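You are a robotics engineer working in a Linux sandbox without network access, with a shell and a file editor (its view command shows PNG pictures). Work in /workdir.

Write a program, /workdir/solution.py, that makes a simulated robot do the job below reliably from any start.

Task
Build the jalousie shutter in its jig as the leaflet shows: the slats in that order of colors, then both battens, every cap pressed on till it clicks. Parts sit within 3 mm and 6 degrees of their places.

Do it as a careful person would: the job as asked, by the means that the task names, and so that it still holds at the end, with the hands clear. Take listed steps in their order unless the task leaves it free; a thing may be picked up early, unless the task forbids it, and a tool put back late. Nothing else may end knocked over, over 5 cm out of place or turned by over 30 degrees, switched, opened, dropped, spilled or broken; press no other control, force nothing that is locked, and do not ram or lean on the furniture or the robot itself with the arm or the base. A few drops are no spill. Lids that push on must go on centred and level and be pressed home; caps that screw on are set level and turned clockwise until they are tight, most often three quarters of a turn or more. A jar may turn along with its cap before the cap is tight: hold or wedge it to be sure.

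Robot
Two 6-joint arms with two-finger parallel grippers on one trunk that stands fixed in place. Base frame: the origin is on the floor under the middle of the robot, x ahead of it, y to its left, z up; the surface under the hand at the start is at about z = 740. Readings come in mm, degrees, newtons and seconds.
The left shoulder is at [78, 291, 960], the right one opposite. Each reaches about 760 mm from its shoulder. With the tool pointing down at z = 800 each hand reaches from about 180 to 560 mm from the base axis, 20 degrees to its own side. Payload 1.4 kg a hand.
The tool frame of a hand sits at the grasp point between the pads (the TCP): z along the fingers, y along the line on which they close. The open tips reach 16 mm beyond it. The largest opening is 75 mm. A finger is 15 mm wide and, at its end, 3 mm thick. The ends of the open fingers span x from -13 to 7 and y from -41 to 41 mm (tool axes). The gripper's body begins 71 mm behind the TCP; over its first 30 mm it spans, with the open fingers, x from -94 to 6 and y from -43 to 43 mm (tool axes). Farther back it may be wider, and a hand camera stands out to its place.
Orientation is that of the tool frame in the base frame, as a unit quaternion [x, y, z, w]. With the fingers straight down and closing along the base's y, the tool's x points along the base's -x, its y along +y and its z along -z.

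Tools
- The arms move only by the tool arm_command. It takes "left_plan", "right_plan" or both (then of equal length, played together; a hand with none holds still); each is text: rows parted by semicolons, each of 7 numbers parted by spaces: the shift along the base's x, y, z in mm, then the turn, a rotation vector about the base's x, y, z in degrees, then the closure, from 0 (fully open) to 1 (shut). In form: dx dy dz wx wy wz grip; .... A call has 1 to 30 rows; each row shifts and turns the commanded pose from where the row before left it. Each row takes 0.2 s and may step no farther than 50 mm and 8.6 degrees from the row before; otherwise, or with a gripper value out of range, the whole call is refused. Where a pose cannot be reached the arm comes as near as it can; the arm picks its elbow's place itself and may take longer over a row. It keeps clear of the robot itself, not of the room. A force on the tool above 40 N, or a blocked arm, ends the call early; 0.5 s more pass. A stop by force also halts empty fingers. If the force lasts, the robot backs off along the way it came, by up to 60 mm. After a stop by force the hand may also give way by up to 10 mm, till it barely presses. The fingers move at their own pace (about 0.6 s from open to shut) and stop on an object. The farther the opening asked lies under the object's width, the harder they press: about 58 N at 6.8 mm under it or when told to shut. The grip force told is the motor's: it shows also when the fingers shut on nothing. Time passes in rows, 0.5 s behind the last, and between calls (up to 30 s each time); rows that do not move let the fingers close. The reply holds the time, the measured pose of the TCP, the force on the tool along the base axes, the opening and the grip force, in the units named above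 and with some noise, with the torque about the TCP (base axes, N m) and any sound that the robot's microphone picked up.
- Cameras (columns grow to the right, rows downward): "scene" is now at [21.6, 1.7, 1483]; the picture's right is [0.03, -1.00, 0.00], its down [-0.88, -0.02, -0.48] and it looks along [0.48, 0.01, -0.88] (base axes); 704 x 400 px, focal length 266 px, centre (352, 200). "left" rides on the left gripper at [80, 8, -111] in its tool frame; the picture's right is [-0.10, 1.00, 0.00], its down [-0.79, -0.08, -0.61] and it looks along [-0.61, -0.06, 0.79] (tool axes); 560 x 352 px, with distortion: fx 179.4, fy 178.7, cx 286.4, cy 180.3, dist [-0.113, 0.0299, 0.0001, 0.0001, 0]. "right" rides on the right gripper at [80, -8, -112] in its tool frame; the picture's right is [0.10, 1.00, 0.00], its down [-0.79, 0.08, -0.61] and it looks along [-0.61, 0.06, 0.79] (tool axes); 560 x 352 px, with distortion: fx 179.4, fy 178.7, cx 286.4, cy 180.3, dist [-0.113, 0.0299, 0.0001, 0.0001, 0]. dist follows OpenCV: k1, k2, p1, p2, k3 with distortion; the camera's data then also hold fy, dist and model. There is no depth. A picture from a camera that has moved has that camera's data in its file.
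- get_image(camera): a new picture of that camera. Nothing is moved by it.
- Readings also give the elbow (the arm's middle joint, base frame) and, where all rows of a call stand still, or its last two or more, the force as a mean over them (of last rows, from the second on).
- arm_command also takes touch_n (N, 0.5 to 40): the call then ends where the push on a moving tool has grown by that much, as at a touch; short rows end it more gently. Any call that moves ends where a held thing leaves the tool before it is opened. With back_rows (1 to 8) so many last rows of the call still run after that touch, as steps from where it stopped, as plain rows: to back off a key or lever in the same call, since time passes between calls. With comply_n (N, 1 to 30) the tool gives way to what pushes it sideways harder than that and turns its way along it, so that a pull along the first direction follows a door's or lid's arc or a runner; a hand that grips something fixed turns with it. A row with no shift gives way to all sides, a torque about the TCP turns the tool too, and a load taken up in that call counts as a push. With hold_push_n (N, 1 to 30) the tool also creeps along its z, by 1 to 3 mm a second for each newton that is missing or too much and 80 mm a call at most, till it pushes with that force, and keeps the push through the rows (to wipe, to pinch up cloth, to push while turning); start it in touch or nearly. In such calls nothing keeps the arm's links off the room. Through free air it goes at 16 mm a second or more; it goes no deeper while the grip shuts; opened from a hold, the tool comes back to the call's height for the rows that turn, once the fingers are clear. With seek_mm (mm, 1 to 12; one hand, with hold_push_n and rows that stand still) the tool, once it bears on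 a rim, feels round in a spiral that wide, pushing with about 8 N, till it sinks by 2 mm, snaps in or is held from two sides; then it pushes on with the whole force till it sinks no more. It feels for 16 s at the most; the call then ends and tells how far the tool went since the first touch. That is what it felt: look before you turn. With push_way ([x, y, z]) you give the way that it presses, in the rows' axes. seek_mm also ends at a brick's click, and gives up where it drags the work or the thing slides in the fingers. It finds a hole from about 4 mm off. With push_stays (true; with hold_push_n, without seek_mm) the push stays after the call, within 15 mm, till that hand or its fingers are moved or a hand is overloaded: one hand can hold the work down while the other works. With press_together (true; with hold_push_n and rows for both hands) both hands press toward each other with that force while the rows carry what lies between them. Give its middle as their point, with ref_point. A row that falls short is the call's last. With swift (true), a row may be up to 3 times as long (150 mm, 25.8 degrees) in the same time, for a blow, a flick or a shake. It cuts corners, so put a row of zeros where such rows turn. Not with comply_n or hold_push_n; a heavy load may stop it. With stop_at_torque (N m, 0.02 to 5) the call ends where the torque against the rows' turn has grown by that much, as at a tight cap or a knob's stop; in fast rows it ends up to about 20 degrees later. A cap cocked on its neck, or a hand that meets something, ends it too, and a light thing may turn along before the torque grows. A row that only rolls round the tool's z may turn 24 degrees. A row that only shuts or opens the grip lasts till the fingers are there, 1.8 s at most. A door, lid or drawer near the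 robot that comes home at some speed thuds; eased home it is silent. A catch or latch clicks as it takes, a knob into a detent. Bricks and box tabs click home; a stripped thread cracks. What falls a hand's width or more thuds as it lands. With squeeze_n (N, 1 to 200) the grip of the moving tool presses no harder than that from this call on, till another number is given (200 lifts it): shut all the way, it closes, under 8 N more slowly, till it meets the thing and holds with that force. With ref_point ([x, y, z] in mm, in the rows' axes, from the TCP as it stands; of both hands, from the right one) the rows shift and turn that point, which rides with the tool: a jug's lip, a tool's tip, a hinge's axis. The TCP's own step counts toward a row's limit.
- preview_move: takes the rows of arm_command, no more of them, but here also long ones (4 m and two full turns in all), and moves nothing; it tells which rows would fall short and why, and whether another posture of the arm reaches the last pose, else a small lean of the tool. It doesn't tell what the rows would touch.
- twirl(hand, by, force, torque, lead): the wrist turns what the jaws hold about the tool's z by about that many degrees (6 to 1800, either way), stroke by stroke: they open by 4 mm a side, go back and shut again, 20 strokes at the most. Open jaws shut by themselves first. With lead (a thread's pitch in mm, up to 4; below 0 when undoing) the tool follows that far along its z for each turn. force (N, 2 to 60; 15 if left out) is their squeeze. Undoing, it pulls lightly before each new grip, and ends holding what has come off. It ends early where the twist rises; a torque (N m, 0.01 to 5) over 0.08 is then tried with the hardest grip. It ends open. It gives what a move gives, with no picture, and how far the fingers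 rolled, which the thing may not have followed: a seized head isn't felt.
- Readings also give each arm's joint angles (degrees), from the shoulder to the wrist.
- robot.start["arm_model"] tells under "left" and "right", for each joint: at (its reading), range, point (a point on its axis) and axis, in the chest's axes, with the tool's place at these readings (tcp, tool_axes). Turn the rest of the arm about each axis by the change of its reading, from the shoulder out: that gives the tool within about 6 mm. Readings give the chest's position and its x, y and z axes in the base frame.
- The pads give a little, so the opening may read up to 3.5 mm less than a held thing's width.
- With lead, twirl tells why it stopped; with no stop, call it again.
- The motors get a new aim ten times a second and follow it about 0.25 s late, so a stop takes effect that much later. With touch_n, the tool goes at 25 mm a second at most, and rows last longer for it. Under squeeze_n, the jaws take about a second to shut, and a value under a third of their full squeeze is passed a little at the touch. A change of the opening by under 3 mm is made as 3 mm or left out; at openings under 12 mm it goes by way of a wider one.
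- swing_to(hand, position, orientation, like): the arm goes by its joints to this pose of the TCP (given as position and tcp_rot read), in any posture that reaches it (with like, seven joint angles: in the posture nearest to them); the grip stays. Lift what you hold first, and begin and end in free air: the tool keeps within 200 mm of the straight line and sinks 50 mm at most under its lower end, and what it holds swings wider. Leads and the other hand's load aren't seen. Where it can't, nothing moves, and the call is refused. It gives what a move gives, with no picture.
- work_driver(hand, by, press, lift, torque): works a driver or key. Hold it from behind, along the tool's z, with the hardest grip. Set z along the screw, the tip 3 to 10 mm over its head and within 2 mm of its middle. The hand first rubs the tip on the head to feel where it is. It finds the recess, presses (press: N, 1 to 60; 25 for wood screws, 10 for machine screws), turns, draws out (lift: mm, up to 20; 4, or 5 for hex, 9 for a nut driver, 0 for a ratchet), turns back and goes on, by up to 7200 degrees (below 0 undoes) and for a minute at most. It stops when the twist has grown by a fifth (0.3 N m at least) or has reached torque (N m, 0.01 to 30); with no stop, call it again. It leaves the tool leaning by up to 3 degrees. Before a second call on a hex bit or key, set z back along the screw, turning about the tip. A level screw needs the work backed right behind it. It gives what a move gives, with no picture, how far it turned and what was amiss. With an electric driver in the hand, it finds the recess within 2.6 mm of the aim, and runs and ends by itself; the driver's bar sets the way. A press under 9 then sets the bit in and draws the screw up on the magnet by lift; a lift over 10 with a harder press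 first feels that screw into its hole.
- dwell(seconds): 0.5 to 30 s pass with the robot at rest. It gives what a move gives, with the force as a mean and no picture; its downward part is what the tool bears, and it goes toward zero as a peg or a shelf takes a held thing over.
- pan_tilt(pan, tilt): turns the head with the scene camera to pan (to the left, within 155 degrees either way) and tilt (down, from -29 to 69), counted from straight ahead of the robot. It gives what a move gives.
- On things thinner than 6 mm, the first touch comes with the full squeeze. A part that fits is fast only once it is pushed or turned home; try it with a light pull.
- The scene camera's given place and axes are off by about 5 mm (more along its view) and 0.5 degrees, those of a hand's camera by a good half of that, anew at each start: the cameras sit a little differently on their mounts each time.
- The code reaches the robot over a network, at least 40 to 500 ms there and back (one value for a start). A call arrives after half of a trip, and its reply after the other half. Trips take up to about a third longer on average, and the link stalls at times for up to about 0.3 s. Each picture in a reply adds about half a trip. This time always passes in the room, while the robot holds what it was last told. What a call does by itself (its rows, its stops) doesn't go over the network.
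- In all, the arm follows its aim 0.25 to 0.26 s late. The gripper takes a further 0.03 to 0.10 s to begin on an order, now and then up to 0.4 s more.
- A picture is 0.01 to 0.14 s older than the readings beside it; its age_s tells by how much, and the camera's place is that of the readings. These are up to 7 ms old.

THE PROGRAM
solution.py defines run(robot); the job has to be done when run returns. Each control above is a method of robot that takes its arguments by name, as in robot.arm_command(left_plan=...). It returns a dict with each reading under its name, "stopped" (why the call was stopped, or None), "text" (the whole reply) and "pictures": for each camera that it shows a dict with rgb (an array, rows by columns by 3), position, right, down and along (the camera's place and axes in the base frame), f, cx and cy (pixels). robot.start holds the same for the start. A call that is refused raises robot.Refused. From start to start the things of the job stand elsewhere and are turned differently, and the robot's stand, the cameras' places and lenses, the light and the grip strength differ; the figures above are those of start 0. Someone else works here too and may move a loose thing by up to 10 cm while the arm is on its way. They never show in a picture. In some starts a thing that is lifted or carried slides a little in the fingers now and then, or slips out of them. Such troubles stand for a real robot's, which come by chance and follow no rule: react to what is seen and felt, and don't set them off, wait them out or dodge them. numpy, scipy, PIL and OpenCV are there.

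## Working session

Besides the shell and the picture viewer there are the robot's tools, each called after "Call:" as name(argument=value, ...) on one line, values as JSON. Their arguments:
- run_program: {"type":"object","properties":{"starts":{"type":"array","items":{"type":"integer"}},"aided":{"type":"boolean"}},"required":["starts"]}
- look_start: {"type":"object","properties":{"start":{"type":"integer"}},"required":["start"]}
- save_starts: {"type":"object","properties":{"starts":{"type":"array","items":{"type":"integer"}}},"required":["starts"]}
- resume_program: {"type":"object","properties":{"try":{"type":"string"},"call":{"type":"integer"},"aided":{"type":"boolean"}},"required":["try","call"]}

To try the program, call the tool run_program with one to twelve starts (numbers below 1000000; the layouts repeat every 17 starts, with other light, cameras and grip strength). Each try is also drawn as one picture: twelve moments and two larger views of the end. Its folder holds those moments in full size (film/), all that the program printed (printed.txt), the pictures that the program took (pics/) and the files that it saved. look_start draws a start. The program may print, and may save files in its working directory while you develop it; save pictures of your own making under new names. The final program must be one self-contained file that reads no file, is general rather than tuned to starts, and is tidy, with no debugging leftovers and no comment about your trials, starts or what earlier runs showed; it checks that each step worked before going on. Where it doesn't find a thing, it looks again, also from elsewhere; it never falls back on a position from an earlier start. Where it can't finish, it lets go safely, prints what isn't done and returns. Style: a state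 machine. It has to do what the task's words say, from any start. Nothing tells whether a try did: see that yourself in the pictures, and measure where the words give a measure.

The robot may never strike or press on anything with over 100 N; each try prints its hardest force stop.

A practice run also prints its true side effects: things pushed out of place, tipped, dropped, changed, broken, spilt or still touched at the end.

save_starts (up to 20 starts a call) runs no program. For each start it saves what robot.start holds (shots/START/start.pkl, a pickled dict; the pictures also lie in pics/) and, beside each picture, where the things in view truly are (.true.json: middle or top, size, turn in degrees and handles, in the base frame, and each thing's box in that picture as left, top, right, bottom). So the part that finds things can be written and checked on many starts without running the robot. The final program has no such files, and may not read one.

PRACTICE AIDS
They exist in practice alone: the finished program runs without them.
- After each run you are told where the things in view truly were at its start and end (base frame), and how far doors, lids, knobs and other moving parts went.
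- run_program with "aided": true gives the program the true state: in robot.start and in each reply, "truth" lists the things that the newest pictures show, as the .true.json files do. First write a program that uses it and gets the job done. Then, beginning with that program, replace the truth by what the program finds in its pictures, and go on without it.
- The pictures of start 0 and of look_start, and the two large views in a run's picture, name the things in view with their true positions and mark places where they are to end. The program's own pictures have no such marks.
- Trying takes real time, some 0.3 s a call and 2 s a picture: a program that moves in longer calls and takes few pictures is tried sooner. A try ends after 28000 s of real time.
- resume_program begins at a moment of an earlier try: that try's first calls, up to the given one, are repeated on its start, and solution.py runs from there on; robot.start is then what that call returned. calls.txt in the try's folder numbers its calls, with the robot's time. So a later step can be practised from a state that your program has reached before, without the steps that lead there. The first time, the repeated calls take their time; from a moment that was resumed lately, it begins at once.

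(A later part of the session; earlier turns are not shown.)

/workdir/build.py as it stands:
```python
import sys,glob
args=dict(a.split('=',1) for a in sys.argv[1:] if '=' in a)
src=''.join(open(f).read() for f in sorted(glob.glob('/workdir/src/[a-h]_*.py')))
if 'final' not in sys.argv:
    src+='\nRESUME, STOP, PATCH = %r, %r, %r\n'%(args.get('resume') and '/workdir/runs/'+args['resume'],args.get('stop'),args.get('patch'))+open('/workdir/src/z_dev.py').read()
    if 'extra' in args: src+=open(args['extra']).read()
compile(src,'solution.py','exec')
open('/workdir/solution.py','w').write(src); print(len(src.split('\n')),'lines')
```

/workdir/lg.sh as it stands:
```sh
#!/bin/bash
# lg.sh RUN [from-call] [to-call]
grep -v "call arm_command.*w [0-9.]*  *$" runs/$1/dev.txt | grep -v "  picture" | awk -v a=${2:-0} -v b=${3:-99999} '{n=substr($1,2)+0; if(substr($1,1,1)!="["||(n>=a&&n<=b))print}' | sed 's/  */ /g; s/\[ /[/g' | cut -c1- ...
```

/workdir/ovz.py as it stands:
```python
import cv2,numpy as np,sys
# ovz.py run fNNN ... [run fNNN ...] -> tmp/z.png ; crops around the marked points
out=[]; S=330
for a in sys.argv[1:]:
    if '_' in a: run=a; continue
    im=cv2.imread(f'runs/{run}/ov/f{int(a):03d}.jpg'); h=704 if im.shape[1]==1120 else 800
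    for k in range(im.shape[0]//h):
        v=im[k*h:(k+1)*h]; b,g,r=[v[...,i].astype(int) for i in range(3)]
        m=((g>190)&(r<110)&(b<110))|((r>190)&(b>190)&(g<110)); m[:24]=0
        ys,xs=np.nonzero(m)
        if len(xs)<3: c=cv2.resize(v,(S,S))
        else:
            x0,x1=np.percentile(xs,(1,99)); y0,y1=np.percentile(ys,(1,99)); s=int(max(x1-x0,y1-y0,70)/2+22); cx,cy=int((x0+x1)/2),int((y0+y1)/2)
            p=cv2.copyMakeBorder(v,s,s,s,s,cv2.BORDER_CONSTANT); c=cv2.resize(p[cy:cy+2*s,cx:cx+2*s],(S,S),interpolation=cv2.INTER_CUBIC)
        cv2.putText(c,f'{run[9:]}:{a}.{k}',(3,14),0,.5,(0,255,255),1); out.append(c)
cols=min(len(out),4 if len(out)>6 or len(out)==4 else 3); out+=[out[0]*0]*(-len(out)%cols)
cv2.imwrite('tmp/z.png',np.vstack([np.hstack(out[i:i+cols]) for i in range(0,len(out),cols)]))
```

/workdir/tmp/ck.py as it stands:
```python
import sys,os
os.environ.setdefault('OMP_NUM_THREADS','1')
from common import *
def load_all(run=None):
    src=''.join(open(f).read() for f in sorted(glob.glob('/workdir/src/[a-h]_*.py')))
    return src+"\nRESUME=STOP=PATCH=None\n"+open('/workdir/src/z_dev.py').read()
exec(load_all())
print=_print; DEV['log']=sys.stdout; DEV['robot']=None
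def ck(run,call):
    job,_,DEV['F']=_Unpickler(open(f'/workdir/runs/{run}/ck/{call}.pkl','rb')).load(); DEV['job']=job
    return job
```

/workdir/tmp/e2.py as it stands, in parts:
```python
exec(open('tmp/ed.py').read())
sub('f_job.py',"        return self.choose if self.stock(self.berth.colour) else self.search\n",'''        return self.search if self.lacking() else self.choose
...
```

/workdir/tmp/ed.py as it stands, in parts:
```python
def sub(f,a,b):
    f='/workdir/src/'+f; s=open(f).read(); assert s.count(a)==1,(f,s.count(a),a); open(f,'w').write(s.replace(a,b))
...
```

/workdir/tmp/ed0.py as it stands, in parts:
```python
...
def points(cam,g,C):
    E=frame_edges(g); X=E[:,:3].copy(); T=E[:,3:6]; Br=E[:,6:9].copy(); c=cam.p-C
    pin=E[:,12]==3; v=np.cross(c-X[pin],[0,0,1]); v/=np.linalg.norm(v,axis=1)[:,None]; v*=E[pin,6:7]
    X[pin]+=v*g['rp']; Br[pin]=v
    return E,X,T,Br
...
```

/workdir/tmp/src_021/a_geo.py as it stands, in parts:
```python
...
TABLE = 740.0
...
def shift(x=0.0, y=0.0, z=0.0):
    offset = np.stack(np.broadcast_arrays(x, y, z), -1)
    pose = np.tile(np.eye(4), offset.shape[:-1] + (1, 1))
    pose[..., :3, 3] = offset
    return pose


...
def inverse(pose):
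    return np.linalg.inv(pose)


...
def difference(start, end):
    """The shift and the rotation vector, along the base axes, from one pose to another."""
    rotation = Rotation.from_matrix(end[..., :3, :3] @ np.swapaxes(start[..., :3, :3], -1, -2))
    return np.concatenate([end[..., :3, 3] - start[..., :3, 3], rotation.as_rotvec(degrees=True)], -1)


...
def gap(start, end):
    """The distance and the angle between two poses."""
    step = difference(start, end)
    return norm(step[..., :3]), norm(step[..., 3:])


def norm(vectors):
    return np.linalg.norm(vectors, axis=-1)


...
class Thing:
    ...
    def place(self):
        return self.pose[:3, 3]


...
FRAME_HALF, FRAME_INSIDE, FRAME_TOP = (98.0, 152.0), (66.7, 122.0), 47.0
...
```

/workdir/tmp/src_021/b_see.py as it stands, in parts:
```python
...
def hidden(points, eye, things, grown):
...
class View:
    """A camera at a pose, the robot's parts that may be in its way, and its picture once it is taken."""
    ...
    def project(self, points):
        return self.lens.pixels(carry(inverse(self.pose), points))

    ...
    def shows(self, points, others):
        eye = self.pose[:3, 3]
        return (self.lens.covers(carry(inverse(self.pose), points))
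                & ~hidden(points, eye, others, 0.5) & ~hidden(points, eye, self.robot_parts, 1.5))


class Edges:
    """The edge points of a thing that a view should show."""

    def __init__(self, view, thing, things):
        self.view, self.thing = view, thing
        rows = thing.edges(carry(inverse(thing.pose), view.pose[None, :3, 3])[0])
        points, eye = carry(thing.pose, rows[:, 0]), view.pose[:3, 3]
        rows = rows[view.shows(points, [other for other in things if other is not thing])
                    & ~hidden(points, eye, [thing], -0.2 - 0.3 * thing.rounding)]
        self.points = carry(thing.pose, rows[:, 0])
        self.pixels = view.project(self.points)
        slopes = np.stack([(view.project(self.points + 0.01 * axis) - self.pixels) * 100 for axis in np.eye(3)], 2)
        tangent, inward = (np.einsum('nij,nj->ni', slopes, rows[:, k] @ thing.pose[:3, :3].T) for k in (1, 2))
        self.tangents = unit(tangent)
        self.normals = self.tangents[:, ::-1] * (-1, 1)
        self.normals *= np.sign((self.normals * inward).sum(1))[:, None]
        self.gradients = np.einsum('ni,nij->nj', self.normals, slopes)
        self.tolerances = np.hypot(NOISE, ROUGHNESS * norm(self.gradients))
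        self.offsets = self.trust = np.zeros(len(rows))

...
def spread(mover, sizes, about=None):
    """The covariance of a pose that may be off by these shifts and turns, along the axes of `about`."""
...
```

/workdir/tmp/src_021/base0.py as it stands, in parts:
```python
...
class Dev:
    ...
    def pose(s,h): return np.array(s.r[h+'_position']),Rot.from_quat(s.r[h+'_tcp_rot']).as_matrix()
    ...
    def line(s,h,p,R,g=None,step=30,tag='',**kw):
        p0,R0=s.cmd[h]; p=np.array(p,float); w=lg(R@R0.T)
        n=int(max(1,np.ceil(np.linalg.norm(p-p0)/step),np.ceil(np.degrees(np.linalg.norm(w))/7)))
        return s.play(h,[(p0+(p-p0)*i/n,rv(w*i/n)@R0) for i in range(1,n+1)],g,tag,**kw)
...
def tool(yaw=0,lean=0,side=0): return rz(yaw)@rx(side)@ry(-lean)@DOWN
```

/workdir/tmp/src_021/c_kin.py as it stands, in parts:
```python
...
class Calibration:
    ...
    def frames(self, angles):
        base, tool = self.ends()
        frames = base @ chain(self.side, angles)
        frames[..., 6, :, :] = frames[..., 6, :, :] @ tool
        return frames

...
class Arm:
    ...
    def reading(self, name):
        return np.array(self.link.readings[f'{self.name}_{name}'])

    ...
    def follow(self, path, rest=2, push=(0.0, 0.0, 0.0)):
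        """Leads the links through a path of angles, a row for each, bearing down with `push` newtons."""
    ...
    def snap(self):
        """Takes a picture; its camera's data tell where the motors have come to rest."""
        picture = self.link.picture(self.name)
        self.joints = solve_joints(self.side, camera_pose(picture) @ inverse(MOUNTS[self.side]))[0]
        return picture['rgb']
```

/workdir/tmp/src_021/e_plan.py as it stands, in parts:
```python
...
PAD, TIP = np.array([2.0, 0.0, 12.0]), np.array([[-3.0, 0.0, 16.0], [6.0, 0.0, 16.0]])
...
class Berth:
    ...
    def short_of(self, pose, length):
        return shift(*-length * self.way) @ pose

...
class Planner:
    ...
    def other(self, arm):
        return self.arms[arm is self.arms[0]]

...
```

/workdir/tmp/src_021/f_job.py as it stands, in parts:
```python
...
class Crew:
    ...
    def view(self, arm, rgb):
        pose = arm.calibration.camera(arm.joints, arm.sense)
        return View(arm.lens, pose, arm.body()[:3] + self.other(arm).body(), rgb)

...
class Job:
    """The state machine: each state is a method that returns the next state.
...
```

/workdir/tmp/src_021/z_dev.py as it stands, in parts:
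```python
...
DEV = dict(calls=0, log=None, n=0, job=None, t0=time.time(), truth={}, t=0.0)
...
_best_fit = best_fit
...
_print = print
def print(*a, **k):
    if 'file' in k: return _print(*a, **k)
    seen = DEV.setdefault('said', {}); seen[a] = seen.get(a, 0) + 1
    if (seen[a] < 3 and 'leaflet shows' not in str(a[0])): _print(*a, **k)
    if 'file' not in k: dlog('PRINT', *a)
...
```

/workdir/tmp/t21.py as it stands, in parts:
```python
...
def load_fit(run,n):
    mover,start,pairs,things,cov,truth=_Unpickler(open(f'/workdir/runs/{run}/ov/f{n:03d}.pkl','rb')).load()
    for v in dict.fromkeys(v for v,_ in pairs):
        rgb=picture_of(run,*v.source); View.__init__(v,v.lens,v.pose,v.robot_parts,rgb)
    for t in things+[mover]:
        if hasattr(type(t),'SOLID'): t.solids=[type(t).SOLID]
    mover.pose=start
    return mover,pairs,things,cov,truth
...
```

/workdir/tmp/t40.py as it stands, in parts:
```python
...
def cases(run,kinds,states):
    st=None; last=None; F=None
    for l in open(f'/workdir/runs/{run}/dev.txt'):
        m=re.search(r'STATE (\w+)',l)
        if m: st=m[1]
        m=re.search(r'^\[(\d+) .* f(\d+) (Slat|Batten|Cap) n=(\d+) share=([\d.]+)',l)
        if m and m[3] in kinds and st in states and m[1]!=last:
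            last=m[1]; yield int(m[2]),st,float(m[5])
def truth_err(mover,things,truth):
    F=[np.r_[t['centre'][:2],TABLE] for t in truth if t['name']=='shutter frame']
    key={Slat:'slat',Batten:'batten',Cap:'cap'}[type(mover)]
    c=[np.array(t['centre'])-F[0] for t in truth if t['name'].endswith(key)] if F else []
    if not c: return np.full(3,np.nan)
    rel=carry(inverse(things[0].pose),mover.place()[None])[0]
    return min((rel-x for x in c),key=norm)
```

```bash
cd /workdir; cat > tmp/x2.py <<'E'

def press(self):
    crew, arm, berth = self.crew, self.arm, self.berth
    rows = []
    def shots(tag):
        ims = []
        for a in (crew.other(arm), arm):
            v = crew.view(a, a.snap())
            p = v.project((berth.home[:3, 3] + (0, 0, 3))[None])[0]
            im = cv2.getRectSubPix(v.rgb, (60, 60), tuple(p.astype(float)))
            ims.append(cv2.resize(np.clip(im, 0, 255).astype(np.uint8)[::-1, ::-1, ::-1], (220, 220), interpolation=cv2.INTER_CUBIC))
        rows.append(np.vstack(ims))
        T = [t for t in DEV['last_truth'] if t['name'].endswith('cap') and t['centre'][2] > 790 and t['centre'][1] > 150]
        _print(tag, 'lag', (arm.calibration.frames(arm.aim)[6] - arm.tool())[:3, 3].round(1), arm.reading('force'), crew.link.clicked, [t['centre'] for t in T])
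        cv2.imwrite('x.png', np.hstack(rows))
    shots(11)
    for length in (7, 4, 0):
        arm.line(berth.short_of(self.aimed, length) @ arm.grip, 1.0)
        shots(length)
    for f in (10, 20):
        arm.follow([arm.aim], push=f * berth.way); shots(f)
    return None
Job.press = press
E
python3 build.py resume=021_start13/ck/356.pkl extra=tmp/x2.py
```

```text
2379 lines
```

Call:
resume_program(try="021_start13", call=356, aided=true)

```text
start 13: the program ran to its end; ended at 874 s after 17 calls; force stops 0; side effects: jal cap2 is still touched; picture: runs/022_start13/film.png
truly, at the start (base frame, mm): blue slat middle [433.0, 368.0, 771.0], turned -120.0 degrees; yellow slat middle [513.0, 506.0, 771.0], turned -120.0 degrees; red slat middle [453.0, 402.0, 771.0], turned -120.0 degrees; yellow slat middle [413.0, 333.0, 771.0], turned -120.0 degrees; blue slat middle [493.0, 471.0, 771.0], turned -120.0 degrees; red slat middle [473.0, 437.0, 771.0], turned -120.0 degrees; green batten middle [558.0, -186.0, 744.0], turned 1.0 degrees; green batten middle [483.0, -284.0, 744.0], turned 1.0 degrees; brass dome cap middle [319.0, -41.0, 747.0], turned 3.0 degrees; brass dome cap middle [597.0, -375.0, 747.0], turned -167.0 degrees; brass dome cap middle [328.0, -112.0, 747.0], turned 44.0 degrees; brass dome cap middle [446.0, -379.0, 747.0], turned -91.0 degrees; shutter frame middle [545.0, 80.0, 773.0], turned -90.0 degrees; slat holder middle [463.0, 419.0, 751.0], turned -120.0 degrees
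truly, at the end (base frame, mm): blue slat middle [544.0, 171.0, 765.0], turned -90.0 degrees; yellow slat middle [544.0, 63.0, 765.0], turned -90.0 degrees; red slat middle [544.0, -9.0, 765.0], turned -90.0 degrees; yellow slat middle [544.0, 135.0, 765.0], turned -90.0 degrees; blue slat middle [544.0, 27.0, 765.0], turned -90.0 degrees; red slat middle [544.0, 99.0, 765.0], turned -90.0 degrees; green batten middle [462.0, 80.0, 792.0], turned 90.0 degrees; green batten middle [626.0, 80.0, 792.0], turned 90.0 degrees; brass dome cap middle [319.0, -41.0, 747.0], turned 3.0 degrees; brass dome cap middle [627.0, -30.0, 803.0], turned -156.0 degrees; brass dome cap middle [627.0, 190.0, 803.0], turned 123.0 degrees; shutter frame middle [544.0, 80.0, 773.0], turned -90.0 degrees; leaflet middle [814.0, 132.0, 873.0], turned -81.0 degrees; slat holder middle [463.0, 419.0, 751.0], turned -120.0 degrees
11 lag [ 0.1 -0.9  0.5] [-0.9  0.6  3. ] False [[627.0, 190.0, 813.0]]
7 lag [ 0.1 -1.1 -0.9] [-2.2 -0.7  3. ] False [[628.0, 191.0, 811.0]]
4 lag [-0.3 -0.5 -3.1] [ 2.2 -1.2  7.1] False [[628.0, 191.0, 810.0]]
0 lag [-0.   0.1 -5.3] [-12.9   0.7   9.5] False [[628.0, 190.0, 810.0]]
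10 lag [ 0.8 -0.   1.9] [-3.9  0.7 12.2] False [[628.0, 190.0, 804.0]]
20 lag [ 3.3 -0.2  5.2] [-5.3  0.9 18.7] True [[627.0, 190.0, 803.0]]
real 913 s, robot 874 s, calls 373
```

View /workdir/runs/022_start13/x.png

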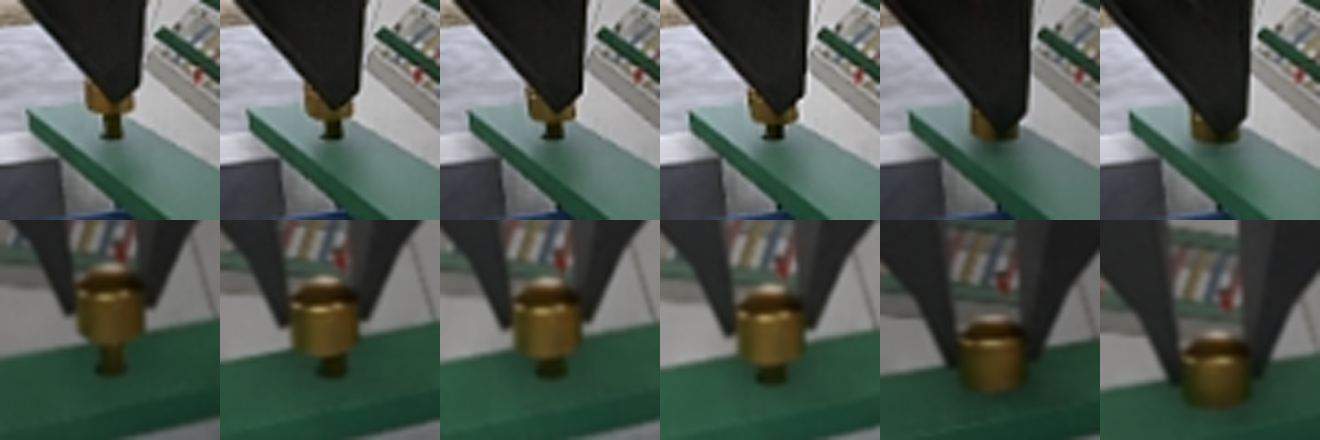

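```bash
cd /workdir; python3 ovz.py 021_start0 337 361 021_start16 304 326 021_start8 332 345; for s in 0 16; do ./lg.sh 021_start$s | grep -v " Frame n\| Pin n" | sed 's/ sd .*//; s/ [0-9]*s\/[0-9]*s\]/]/' | awk '/choose cap 4/{f=1} /PRINT press/{if(f)exit} f' | grep "chose\|STATE p\|Cap n\|PRINT\|berth axes" | cut -c1-170; done
```

```text
[602] chose right [445. -293. 747.] pad [0. 0. 2.] z [0.71 0. -0.71] cost [3.02]
[602] STATE pick cap 4 right
[604] f342 Cap n=25 share=0.96 merit=0.92 [(25, 26)] moved [1.7 0.82 0.22 0. -0. 0.01]
[608] f343 Cap n=26 share=1.00 merit=1.00 [(26, 26)] moved [-0.53 0.09 -0.13 0. 0. 0. ]
[612] STATE present cap 4 right
[616] f348 Cap n=28 share=0.72 merit=0.48 [(11, 22), (17, 17)] moved [0.79 1.82 0.98 0.22 0.08 0.01]
[616] f349 Cap n=32 share=0.76 merit=0.59 [(13, 23), (17, 19)] moved [-0.73 -0.56 1.25 -4.94 1.6 0.19]
[616] locate True [-91.4 111.4 99.2] truth err [0.6 1.4 0.2] in berth axes [-8.92 1.36 36.15 -5.22 2.34 1.02]
[622] f353 Cap n=23 share=0.53 merit=0.39 [(6, 23), (17, 20)] moved [0.01 -0. -0.43 0.14 0.05 0.01]
[622] f354 Cap n=32 share=0.80 merit=0.63 [(18, 25), (15, 15)] moved [6.66 9.97 -2.81 4.87 -3.21 -0.17]
[622] locate True [-75.8 119.9 71.5] truth err [7.2 10.9 -2.5] in berth axes [6.68 9.9 8.46 4.78 -3.03 -0.22]
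[625] f358 Cap n=16 share=0.39 merit=0.26 [(1, 25), (15, 16)] moved [0.29 -0.17 0.19 0.09 0.14 -0.13]
[625] f359 Cap n=35 share=0.85 merit=0.73 [(17, 22), (18, 19)] moved [-6.31 -9.61 3.79 0.21 0.97 -1.29]
[625] locate True [-88.4 100.3 77.5] truth err [0.6 1.3 0.5] in berth axes [-5.94 -9.66 14.53 0.25 1.17 -1.55]
[630] f363 Cap n=23 share=0.56 merit=0.42 [(8, 23), (15, 18)] moved [-0.09 0.21 0.34 0.1 0.08 -0.01]
[630] f364 Cap n=26 share=0.70 merit=0.51 [(15, 25), (11, 12)] moved [6.38 9.75 -3.02 6.48 -1.69 0.16]
[630] f365 Cap n=27 share=0.73 merit=0.51 [(16, 25), (11, 12)] moved [6.48 9.75 -3.18 8.02 -0.43 0.65]
[630] locate True [-76.2 119.4 70.8] truth err [6.8 10.4 -2.2] in berth axes [6.29 9.37 7.77 6.46 -1.64 0.21]
[635] STATE press cap 4 right
[463] chose right [405. -399. 747.] pad [0. 0. 2.] z [0.71 0. -0.71] cost [2.84]
[463] STATE pick cap 4 right
[465] f283 Cap n=24 share=1.00 merit=1.00 [(24, 24)] moved [1.83 -2.06 0.41 0. -0.01 0.02]
[468] f284 Cap n=24 share=1.00 merit=1.00 [(24, 24)] moved [0.04 -0.26 0.21 -0. -0. 0. ]
[474] STATE present cap 4 right
[478] f289 Cap n=20 share=0.53 merit=0.35 [(3, 21), (17, 17)] moved [-0.35 -0.37 2.36 -0.07 -0.16 0.01]
[478] f290 Cap n=27 share=0.63 merit=0.43 [(6, 21), (21, 22)] moved [0.56 0.5 1.15 -14.69 13.11 0.34]
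[478] f291 Cap n=27 share=0.64 merit=0.44 [(6, 21), (21, 21)] moved [0.38 0.51 1.8 -21.31 17.45 1.25]
[478] locate True [-84. 109.5 96.9] truth err [1. 1.5 -0.1] in berth axes [-1.51 -0.52 33.93 -15.22 13.75 0.43]
[481] f295 Cap n=14 share=0.34 merit=0.23 [(5, 19), (8, 22)] moved [0.3 0.12 -0.49 0.03 0.1 -0.01]
[481] f296 Cap n=20 share=0.50 merit=0.35 [(12, 21), (8, 19)] moved [3.01 3.26 -4.28 -0.48 2.65 -0.11]
[481] f297 Cap n=26 share=0.72 merit=0.51 [(15, 21), (11, 15)] moved [6.55 7.17 -3.73 11.37 -6.22 0.39]
[481] locate True [-75.5 117.6 70.9] truth err [7.5 7.6 -3.1] in berth axes [7. 7.56 7.92 11.34 -6.04 0.34]
[487] f301 Cap n=8 share=0.20 merit=0.14 [(7, 21), (1, 19)] moved [-0.38 -0.21 -0.51 -0.02 0.05 0.05]
[487] f302 Cap n=31 share=0.78 merit=0.58 [(12, 22), (18, 18)] moved [-6.57 -6.54 5.87 4.63 -6.04 0.18]
[487] locate True [-89.3 103.1 79.1] truth err [0.7 1.1 0.1] in berth axes [-6.79 -6.89 16.11 4.37 -6.13 0.02]
[494] f306 Cap n=23 share=0.64 merit=0.45 [(7, 18), (16, 18)] moved [0.01 -0.19 -0.02 -0.03 -0.04 0.01]
[494] f307 Cap n=31 share=0.76 merit=0.52 [(12, 22), (19, 19)] moved [0.28 0.16 -1.12 -15.13 14. -0.33]
[494] f308 Cap n=26 share=0.74 merit=0.60 [(12, 19), (14, 16)] moved [4.51 4.97 -2.67 -4.73 2.44 0.15]
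[494] locate True [-79.6 114.3 71.2] truth err [5.4 6.3 -2.8] in berth axes [2.87 4.33 8.2 -4.66 2.7 -0.05]
[498] STATE press cap 4 right
```

View /workdir/tmp/z.png

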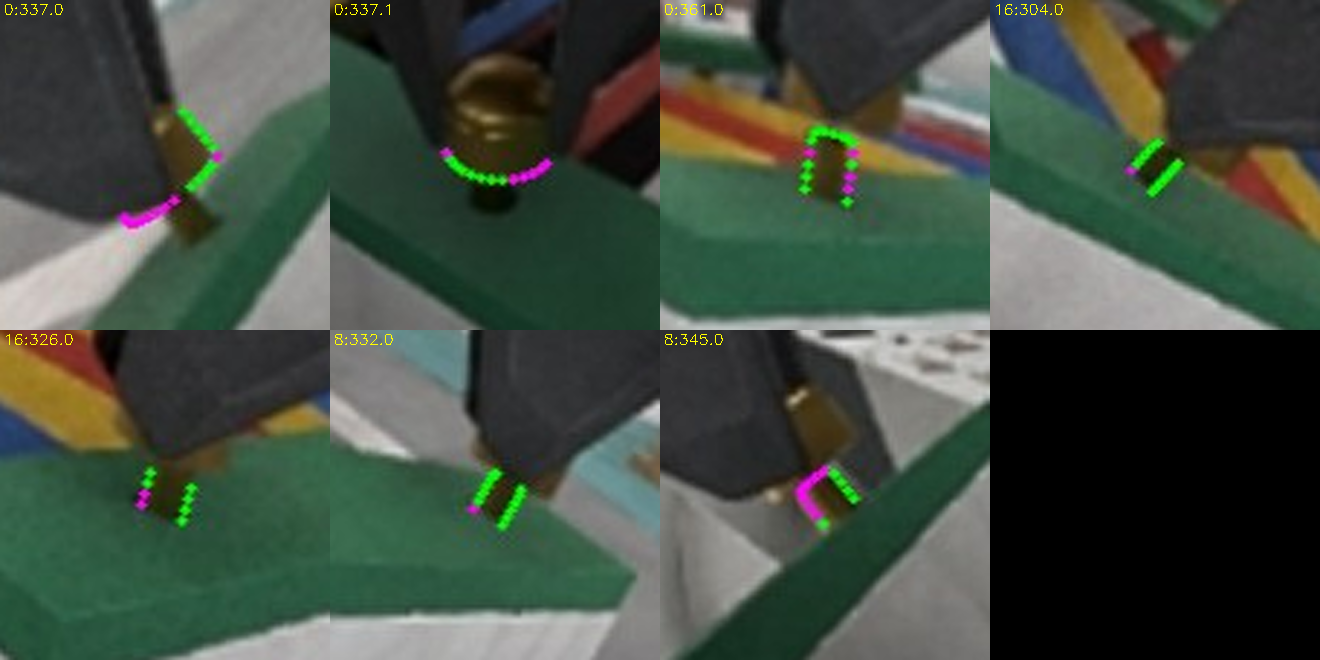

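```bash
cd /workdir; ./lg.sh 021_start10 460 700 | grep -v " Frame n\| Pin n" | sed 's/ sd .*//; s/ [0-9]*s\/[0-9]*s\]/]/' | awk '/STATE/{f=0} /STATE pick/{f=1} f||/stock|chose/' | grep -v "settled\|line end" | cut -c1-120 | head -60; cat tmp/t40.py
```

```text
[463] stock br[-127, -284, 7] br[-4, -429, 7] br[-117, -507, 7]
[463] chose left [422. -202. 747.] pad [0. 0. 2.] z [0.57 0. -0.82] cost [2.36]
[463] STATE pick cap 2 left
[464] call arm_command left 30 F [-2.7, 3.4, 3.2] w 74.9 ['stops so far: 1, the hardest at 47 N']
[465] call arm_command left 6 F [0.3, -0.7, 1.6] w 74.9 ['stops so far: 1, the hardest at 47 N']
[466] f273 Cap n=17 share=0.65 merit=0.59 [(17, 26)] moved [-2.32 -0.93 0.06 -0. 0.01 -0.02]
[466] f274 Cap n=17 share=0.65 merit=0.58 [(17, 26)] moved [-2.4 -1.04 0.04 -0. 0. -0.12]
[466] locate True [-129.3 -284.9 7.1] truth err [-0.3 -2.9 -0.9]
[466] f275 Cap n=25 share=0.96 merit=0.93 [(25, 26)] moved [-0.98 -0.89 0.08 -0. 0. 0.01]
[466] locate True [-5.3 -429.6 7.1] truth err [-0.3 -1.6 0.1]
[467] call arm_command left 10 F [-0.6, 1.4, -0.8] w 30.4 ['stops so far: 1, the hardest at 47 N']
[468] call arm_command left 7 F [-1.4, 2.7, 2.5] w 30.4 ['stops so far: 1, the hardest at 47 N']
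[469] f276 Cap n=25 share=0.96 merit=0.92 [(23, 26)] moved [0.74 0.63 0.01 -0.02 0.01 -0.01]
[469] locate True [-128.6 -284.2 7.1] truth err [0.4 -2.2 -0.9]
[470] call arm_command left 8 F [0.5, -0.5, 2.8] w 30.4 ['stops so far: 1, the hardest at 47 N']
[471] call arm_command left 4 F [-7.1, 10.9, 1.5] w 14.4 ['stops so far: 1, the hardest at 47 N']
[472] call arm_command left 9 F [0.7, -1.3, -4.6] w 14.4 ['stops so far: 1, the hardest at 47 N']
[504] stock br[-214, -81, 7] br[-4, -429, 7] br[-119, -507, 7]
[504] chose left [336. 2. 747.] pad [0. 0. 2.] z [0.57 0. -0.82] cost [2.15]
[504] STATE pick cap 2 left
[505] call arm_command left 30 F [0.5, 0.2, 3.6] w 74.6 ['stops so far: 1, the hardest at 47 N']
[506] call arm_command left 3 F [1.0, -0.1, 2.9] w 74.6 ['stops so far: 1, the hardest at 47 N']
[507] f305 Cap n=21 share=0.88 merit=0.83 [(20, 24)] moved [-4.02 -3.26 0.68 0. 0.01 -0.04]
[507] locate True [-218.3 -84. 7.7] truth err [-3.3 -6. -0.3]
[508] call arm_command left 14 F [5.2, -4.4, -3.2] w 29.8 ['stops so far: 1, the hardest at 47 N']
[509] call arm_command left 7 F [1.0, 0.2, 3.9] w 29.8 ['stops so far: 1, the hardest at 47 N']
[510] f307 Cap n=13 share=0.54 merit=0.43 [(14, 24)] moved [3.21 0.67 -0.05 -0. -0. -0.01]
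[510] f308 Cap n=18 share=0.69 merit=0.55 [(18, 26)] moved [4.03 1.14 -0. -0.01 -0. -0.13]
[510] locate True [-214.2 -82.9 7.7] truth err [0.8 -4.9 -0.3]
[511] call arm_command left 8 F [1.1, 1.4, 3.6] w 29.8 ['stops so far: 1, the hardest at 47 N']
[512] call arm_command left 4 F [-1.4, 2.5, 4.1] w 16.6 ['stops so far: 1, the hardest at 47 N']
[513] call arm_command left 9 F [-0.6, -0.1, -4.7] w 16.6 ['stops so far: 1, the hardest at 47 N']
[527] stock br[-266, -92, 7] br[-4, -429, 7] br[-119, -506, 7]
[527] chose left [284. -9. 747.] pad [0. 0. 2.] z [0.5 0. -0.87] cost [2.23]
[527] STATE pick cap 2 left
[528] call arm_command left 30 F [-2.8, 2.5, 1.0] w 74.9 ['stops so far: 1, the hardest at 47 N']
[529] call arm_command left 6 F [-0.9, 1.4, 0.5] w 74.9 ['stops so far: 1, the hardest at 47 N']
[530] f317 Cap n=0 share=0.00 merit=0.00 [(0, 26)] moved [0. 0. 0. 0. 0. 0.]
[530] f318 Cap n=0 share=0.00 merit=0.00 [(0, 26)] moved [0. 0. 0. 0. 0. 0.]
[530] locate False [-266.4 -92. 7. ] truth err [-8.4 67. 0. ]
[530] PRINT pick: the part is not where it was seen
[533] stock br[-3, -428, 7] br[-256, -163, 7] br[-119, -506, 7]
[533] chose left [293. -80. 747.] pad [0. 0. 2.] z [0.57 0. -0.82] cost [2.08]
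[533] STATE pick cap 2 left
[534] call arm_command left 30 F [-1.1, 2.4, 2.7] w 74.9 ['stops so far: 1, the hardest at 47 N']
[535] f320 Cap n=24 share=1.00 merit=1.00 [(24, 24)] moved [-3.94 -0.97 0.27 -0. -0. -0.01]
[535] locate True [-260.1 -164. 7.3] truth err [-2.1 -5. 0.3]
[536] call arm_command left 7 F [0.8, 1.3, 4.0] w 30.1 ['stops so far: 1, the hardest at 47 N']
[537] call arm_command left 7 F [-0.7, 1.6, 4.1] w 30.1 ['stops so far: 1, the hardest at 47 N']
[538] f321 Cap n=24 share=1.00 merit=1.00 [(24, 24)] moved [0.16 0.08 -0.02 -0. 0. 0.01]
[538] locate True [-260. -164. 7.2] truth err [-2. -5. 0.2]
[539] call arm_command left 8 F [-0.1, 0.5, 3.2] w 30.1 ['stops so far: 1, the hardest at 47 N']
[540] call arm_command left 7 F [1.0, 0.1, 3.8] w 30.1 ['stops so far: 1, the hardest at 47 N']
[541] call arm_command left 4 F [3.2, -0.2, 5.4] w 14.7 ['stops so far: 1, the hardest at 47 N']
[542] call arm_command left 9 F [-0.1, 0.8, -5.2] w 14.7 ['stops so far: 1, the hardest at 47 N']
[603] stock br[-5, -429, 7] br[-191, -181, 7] br[-119, -506, 7]
[603] chose left [358. -99. 747.] pad [0. 0. 2.] z [0.5 0. -0.87] cost [1.93]
[603] STATE pick cap 2 left
[604] call arm_command left 30 F [-3.4, 5.2, 1.7] w 74.9 ['stops so far: 1, the hardest at 47 N']
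[605] f358 Cap n=24 share=1.00 merit=1.00 [(24, 24)] moved [-1.04 -0.82 -0.03 -0. 0. 0.02]
# collect first-tier part fits of the runs, refit with variants
import sys; args=sys.argv[1:]; sys.argv=sys.argv[:1]
__name__='x'; exec(open('t21.py').read())
import functools
picture_of=functools.lru_cache(4)(picture_of)
def cases(run,kinds,states):
    st=None; last=None; F=None
    for l in open(f'/workdir/runs/{run}/dev.txt'):
        m=re.search(r'STATE (\w+)',l)
        if m: st=m[1]
        m=re.search(r'^\[(\d+) .* f(\d+) (Slat|Batten|Cap) n=(\d+) share=([\d.]+)',l)
        if m and m[3] in kinds and st in states and m[1]!=last:
            last=m[1]; yield int(m[2]),st,float(m[5])
def truth_err(mover,things,truth):
    F=[np.r_[t['centre'][:2],TABLE] for t in truth if t['name']=='shutter frame']
    key={Slat:'slat',Batten:'batten',Cap:'cap'}[type(mover)]
    c=[np.array(t['centre'])-F[0] for t in truth if t['name'].endswith(key)] if F else []
    if not c: return np.full(3,np.nan)
    rel=carry(inverse(things[0].pose),mover.place()[None])[0]
    return min((rel-x for x in c),key=norm)
```

```bash
cd /workdir/tmp; cat t21.py | head -30; cat > t49.py <<'E'
exec(open('t40.py').read())
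out=[]
def crop(run,n):
    mover,start,pairs,things,cov,truth=load_fit(run,n)
    v=pairs[0][0]; p=v.project(mover.place()[None])[0]; d=norm(v.pose[:3,3]-mover.place())
    s=int(179*30/d)
    im=cv2.getRectSubPix(v.rgb,(s,s),tuple(p.astype(float)))
    im=cv2.resize(np.clip(im*1.3,0,255).astype(np.uint8)[::-1,::-1,::-1],(165,165),interpolation=cv2.INTER_CUBIC).copy()
    cv2.putText(im,f'{run[9:]}:{n} d{d:.0f}',(2,12),0,.45,(255,0,0),1); out.append(im)
for n in (273,276,305,307,320,321,358,359): crop('021_start10',n)
for s in (0,8,11,13,14,15,16,10):
    run=f'021_start{s}'; c=[n for n,st,sh in cases(run,['Cap'],['pick']) if sh>.9]
    c=[n for n in c if norm(load_fit(run,n)[2][0][0].pose[:3,3]-load_fit(run,n)[0].place())<200][:3:2]
    for n in c: crop(run,n)
out+=[out[0]*0]*(-len(out)%8)
cv2.imwrite('z.png',np.vstack([np.hstack(out[i:i+8]) for i in range(0,len(out),8)]))
E
OMP_NUM_THREADS=1 python3 t49.py
```

```text
# refit saved fits with the present models; compare with truth
exec(open('ck.py').read())
import re
def load_fit(run,n):
    mover,start,pairs,things,cov,truth=_Unpickler(open(f'/workdir/runs/{run}/ov/f{n:03d}.pkl','rb')).load()
    for v in dict.fromkeys(v for v,_ in pairs):
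        rgb=picture_of(run,*v.source); View.__init__(v,v.lens,v.pose,v.robot_parts,rgb)
    for t in things+[mover]:
        if hasattr(type(t),'SOLID'): t.solids=[type(t).SOLID]
    mover.pose=start
    return mover,pairs,things,cov,truth
def picture_of(run,call,cam):
    calls=[int(l.split()[0][1:]) for l in open(f'/workdir/runs/{run}/dev.txt') if ' picture '+cam in l]
    files=sorted(glob.glob(f'/workdir/runs/{run}/pics/*_{cam}.png'),key=lambda f:int(os.path.basename(f).split('_')[0]))
    return cv2.imread(files[len(files)-len(calls)+calls.index(call)])[...,::-1]
if __name__=='__main__':
  for run in sys.argv[1:]:
    for l in open(f'/workdir/runs/{run}/dev.txt'):
        m=re.search(r' f(\d+) (Batten|Cap) n=(\d+)',l)
        if not m or m[3]=='0': continue
        mover,pairs,things,cov,truth=load_fit(run,int(m[1])); start=mover.pose; fr=things[0].pose; out=''
        for g in ((0,.12,.2,.3) if m[2]=='Batten' else (0,)):
            Batten.glare=g; mover.pose=start; fit=_best_fit(mover,pairs,things,cov,.8,6)
            rel=carry(inverse(fr),mover.place()[None])[0]; c=[np.array(t['centre'])-(545,80,740) for t in truth if t['name'].endswith(m[2].lower())]
            e=min((rel-x for x in c),key=norm) if c else rel*0
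            out+=' | %d %.2f %s r%.1f'%(fit.count,fit.share,e.round(1),np.degrees(np.arcsin(mover.pose[2,1])))
        print(m[1],m[2],out)Traceback (most recent call last):
  File "/workdir/tmp/t49.py", line 10, in <module>
    for n in (273,276,305,307,320,321,358,359): crop('021_start10',n)
                                                ~~~~^^^^^^^^^^^^^^^^^
  File "/workdir/tmp/t49.py", line 4, in crop
    mover,start,pairs,things,cov,truth=load_fit(run,n)
    ^^^^^^^^^^^^^^^^^^^^^^^^^^^^^^^^^^
ValueError: not enough values to unpack (expected 6, got 5)
```

View /workdir/tmp/z.png

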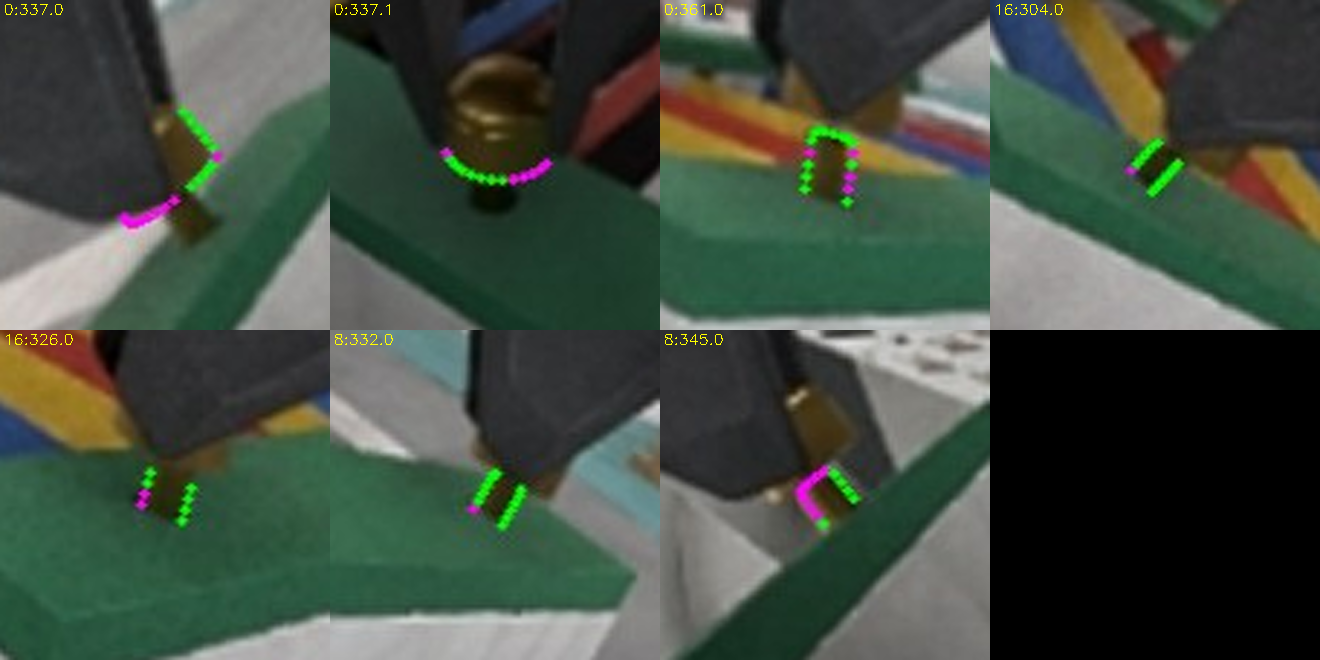

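```bash
cd /workdir/tmp; sed -i 's/mover,start,pairs,things,cov,truth=load_fit/mover,pairs,things,cov,truth=load_fit/; s/load_fit(run,n)\[2\]\[0\]\[0\]/load_fit(run,n)[1][0][0]/' t49.py; OMP_NUM_THREADS=1 python3 t49.py && echo ok
```

```text
ok
```

View /workdir/tmp/z.png

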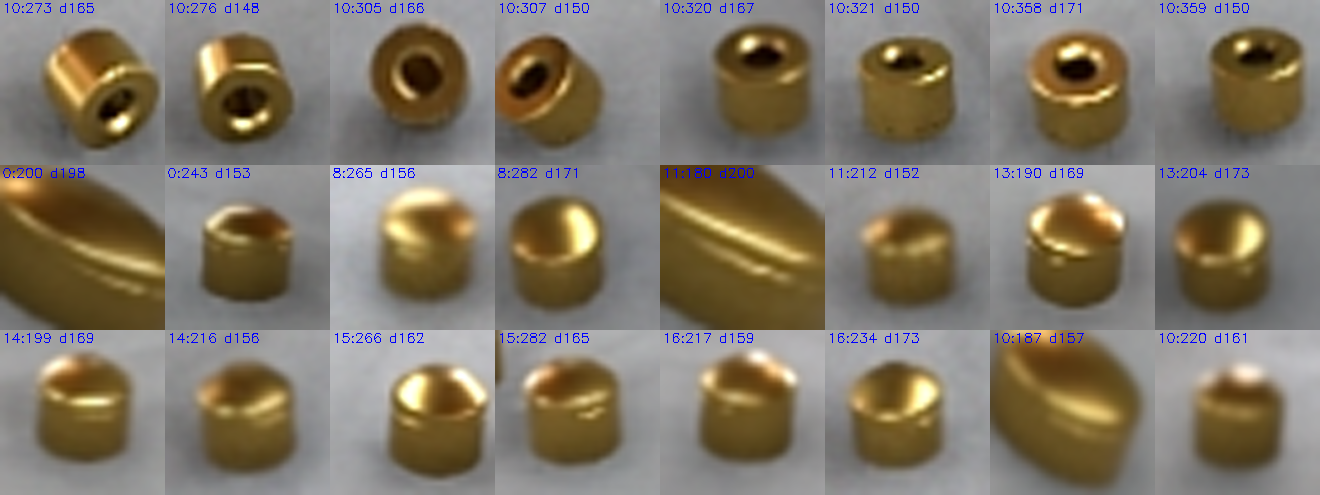

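```bash
cd /workdir; cat > tmp/e3.py <<'E'
exec(open('tmp/ed.py').read())
# camouflage
sub('b_see.py','''                & ~hidden(points, eye, others, 0.5) & ~hidden(points, eye, self.robot_parts, 1.5))
''','''                & ~hidden(points, eye, others, 0.5) & ~hidden(points, eye, self.robot_parts, 1.5))

    def before_yellow(self, points, things):
        """Tells which points have a yellow slat in the frame behind them; brass does not stand out from it."""
        eye = self.pose[:3, 3]
        top, floor = (eye + (points - eye) * (height - eye[Z]) / np.minimum(points[:, Z:] - eye[Z], -1.0)
                      for height in (TABLE + FRAME_TOP, TABLE + FRAME_TOP / 2))
        yellow, green = ([thing for thing in things if thing.colour == colour] for colour in ('yellow', 'green'))
        return hidden(floor, eye, yellow, 3.0) & ~hidden(top, eye, green, -1.5)
''')
sub('b_see.py','''        rows = rows[view.shows(points, [other for other in things if other is not thing])
                    & ~hidden(points, eye, [thing], -0.2 - 0.3 * thing.rounding)]
''','''        shown = (view.shows(points, [other for other in things if other is not thing])
                 & ~hidden(points, eye, [thing], -0.2 - 0.3 * thing.rounding))
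        rows = rows[shown & ~view.before_yellow(points, things) if isinstance(thing, Cap) else shown]
''')
E
python3 tmp/e3.py; cd tmp; cat > t50.py <<'E'
exec(open('t40.py').read())
by=View.before_yellow
def loc(part,pairs,things,covs,enough,limit):
    start,best=part.pose,None
    for rank,cov in enumerate(covs):
        if best is None or best.merit<enough:
            part.pose=start; fit=_best_fit(part,pairs,things,cov,.8,8+10*rank)
            d=difference(start,fit.pose); m=np.sqrt(d@inverse(cov)@d)
            best=fit if best is None or (fit.merit>best.merit+.04 and m<limit) else best
    part.pose=best.pose; return best
for run in args:
  F=None
  for n,st,sh in cases(run,['Cap'],['present','align']):
    mover,pairs,things,cov,truth=load_fit(run,n)
    if len(pairs)<2: continue
    F=[t for t in truth if t['name']=='shutter frame'] or F
    if F is None: continue
    truth=truth+F
    start=mover.pose; own=pairs[1][0]
    tool=own.robot_parts[2].pose; pad=tool@shift(*PAD); size=2.5 if st=='present' else 1.0
    sp=lambda t:[spread(mover,(a,.8,a,b,c,b),pad) for a,b,c in t]
    e0=truth_err(mover,things,truth); out='%s %d %s prior %4.1f'%(run[9:],n,st[0],norm(e0[:2]))
    for cam,t,lim in ((0,((size,1.2,.6*size),(6,3,9),(12,6,18)),99),(1,((size,1.2,.6*size),(6,3,9),(12,6,18)),99),(1,((size,1.2,.6*size),(2.5,2,6)),3)):
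        View.before_yellow=by if cam else (lambda s,p,t: np.zeros(len(p),bool))
        mover.pose=start; f=loc(mover,pairs,things,sp(t),.55,lim); e=truth_err(mover,things,truth)
        out+=' | %2d %.2f %.2f e%4.1f t%2.0f'%(f.count,f.share,f.merit,norm(e[:2]),gap(start,f.pose)[1])
    print(out,flush=True)
E
export OMP_NUM_THREADS=1; (timeout 570 python3 t50.py 021_start0 021_start16 021_start13 > a.txt 2>&1 &  timeout 570 python3 t50.py 021_start8 021_start11 021_start15 021_start14 > b.txt 2>&1; wait); cat a.txt b.txt | wc -l; cat a.txt b.txt | awk '{bad=0; n=split($0,p,"|"); for(i=2;i<=n;i++){ if (match(p[i],/e *[0-9.]+/)){e=substr(p[i],RSTART+1,RLENGTH-1)+0; if(e>2)bad=1}; if (match(p[i],/t *[0-9]+/)){t=substr(p[i],RSTART+1,RLENGTH-1)+0; if(t>7)bad=1}; split(p[i],q," "); if(q[2]<0.55)bad=1}; if(bad)print}'
```

```text
112
0 353 a prior  1.1 | 32 0.80 0.63 e13.1 t 6 | 20 0.80 0.69 e 1.0 t 0 | 20 0.80 0.69 e 1.0 t 0
0 358 a prior 12.9 | 35 0.85 0.73 e 1.5 t 2 | 35 0.85 0.73 e 1.5 t 2 | 16 0.67 0.45 e12.9 t 0
0 363 a prior  0.7 | 26 0.70 0.51 e12.4 t 7 | 18 0.75 0.58 e 0.9 t 0 | 18 0.75 0.58 e 0.9 t 0
0 370 p prior 12.5 | 35 0.80 0.67 e 0.2 t 8 | 35 0.80 0.67 e 0.2 t 8 | 11 0.26 0.17 e12.5 t 0
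16 273 p prior  1.0 | 22 0.61 0.43 e 1.4 t 3 | 22 0.61 0.43 e 1.4 t 3 | 21 0.54 0.38 e 1.2 t 0
16 289 p prior  1.7 | 27 0.63 0.43 e 2.5 t20 | 27 0.63 0.43 e 2.5 t20 | 20 0.53 0.35 e 1.2 t 0
16 295 a prior  2.0 | 26 0.72 0.51 e11.4 t13 | 12 0.60 0.47 e 4.7 t 7 |  9 0.41 0.28 e 2.1 t 0
16 301 a prior 11.3 | 31 0.78 0.58 e 2.0 t 8 | 14 1.00 1.00 e10.9 t 5 | 15 1.00 1.00 e11.9 t 4
16 306 a prior  2.3 | 26 0.74 0.60 e 9.0 t 5 | 16 0.89 0.86 e 2.3 t 0 | 16 0.89 0.86 e 2.3 t 0
16 313 p prior  8.9 | 27 0.73 0.58 e 1.2 t 1 | 27 0.73 0.58 e 1.2 t 1 | 19 0.58 0.39 e 7.4 t 4
16 318 a prior  1.4 | 31 0.74 0.58 e14.4 t15 | 18 0.90 0.66 e 4.6 t22 | 16 0.76 0.55 e 1.4 t 0
16 323 a prior 13.9 | 30 0.77 0.64 e 0.4 t22 | 18 0.64 0.51 e 0.6 t24 | 18 0.62 0.42 e13.9 t 0
8 295 a prior  0.4 | 21 0.53 0.36 e 3.7 t 3 | 21 0.53 0.36 e 3.7 t 3 | 21 0.53 0.36 e 3.4 t 3
8 306 a prior  1.7 | 20 0.53 0.35 e 2.1 t 0 | 20 0.53 0.35 e 2.1 t 0 | 20 0.53 0.35 e 2.1 t 0
8 370 a prior  0.8 | 27 0.73 0.56 e 0.8 t 0 | 21 0.81 0.60 e 0.5 t17 | 18 0.69 0.54 e 0.6 t 1
11 272 p prior  0.6 | 23 0.46 0.31 e 1.3 t16 | 18 0.86 0.73 e 0.9 t 0 | 18 0.86 0.73 e 0.9 t 0
11 286 p prior  0.6 | 21 0.60 0.40 e20.4 t 1 | 17 0.74 0.63 e 1.6 t13 | 13 0.50 0.40 e 0.4 t 0
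11 292 a prior 19.5 | 27 0.75 0.57 e 2.8 t 3 | 24 0.75 0.58 e 2.9 t 3 | 10 0.27 0.18 e18.4 t 4
11 297 a prior  3.2 | 27 0.75 0.55 e 1.2 t 2 | 25 0.83 0.69 e 1.1 t 3 | 22 0.76 0.58 e 2.1 t 1
15 326 p prior  0.9 | 35 0.81 0.66 e 0.4 t 9 | 35 0.81 0.66 e 0.4 t 9 | 33 0.79 0.61 e 0.5 t 7
15 331 a prior  0.7 | 28 0.80 0.58 e 9.8 t10 | 17 0.81 0.56 e 0.8 t 0 | 17 0.81 0.56 e 0.8 t 0
15 337 a prior  9.5 | 24 0.67 0.54 e 0.7 t 9 | 21 0.88 0.76 e 1.5 t 1 | 14 0.78 0.52 e 9.3 t 0
14 256 a prior  0.7 | 29 0.81 0.60 e12.7 t 3 | 16 0.84 0.57 e 0.7 t 0 | 16 0.84 0.57 e 0.7 t 0
14 261 a prior 11.8 | 27 0.64 0.54 e 0.8 t 9 | 18 0.75 0.56 e 0.5 t 3 | 15 0.71 0.48 e11.8 t 0
```

```bash
cd /workdir; python3 ovz.py 021_start16 273 289 021_start8 295 306 021_start11 286 021_start16 295
```

```text
(no output)
```

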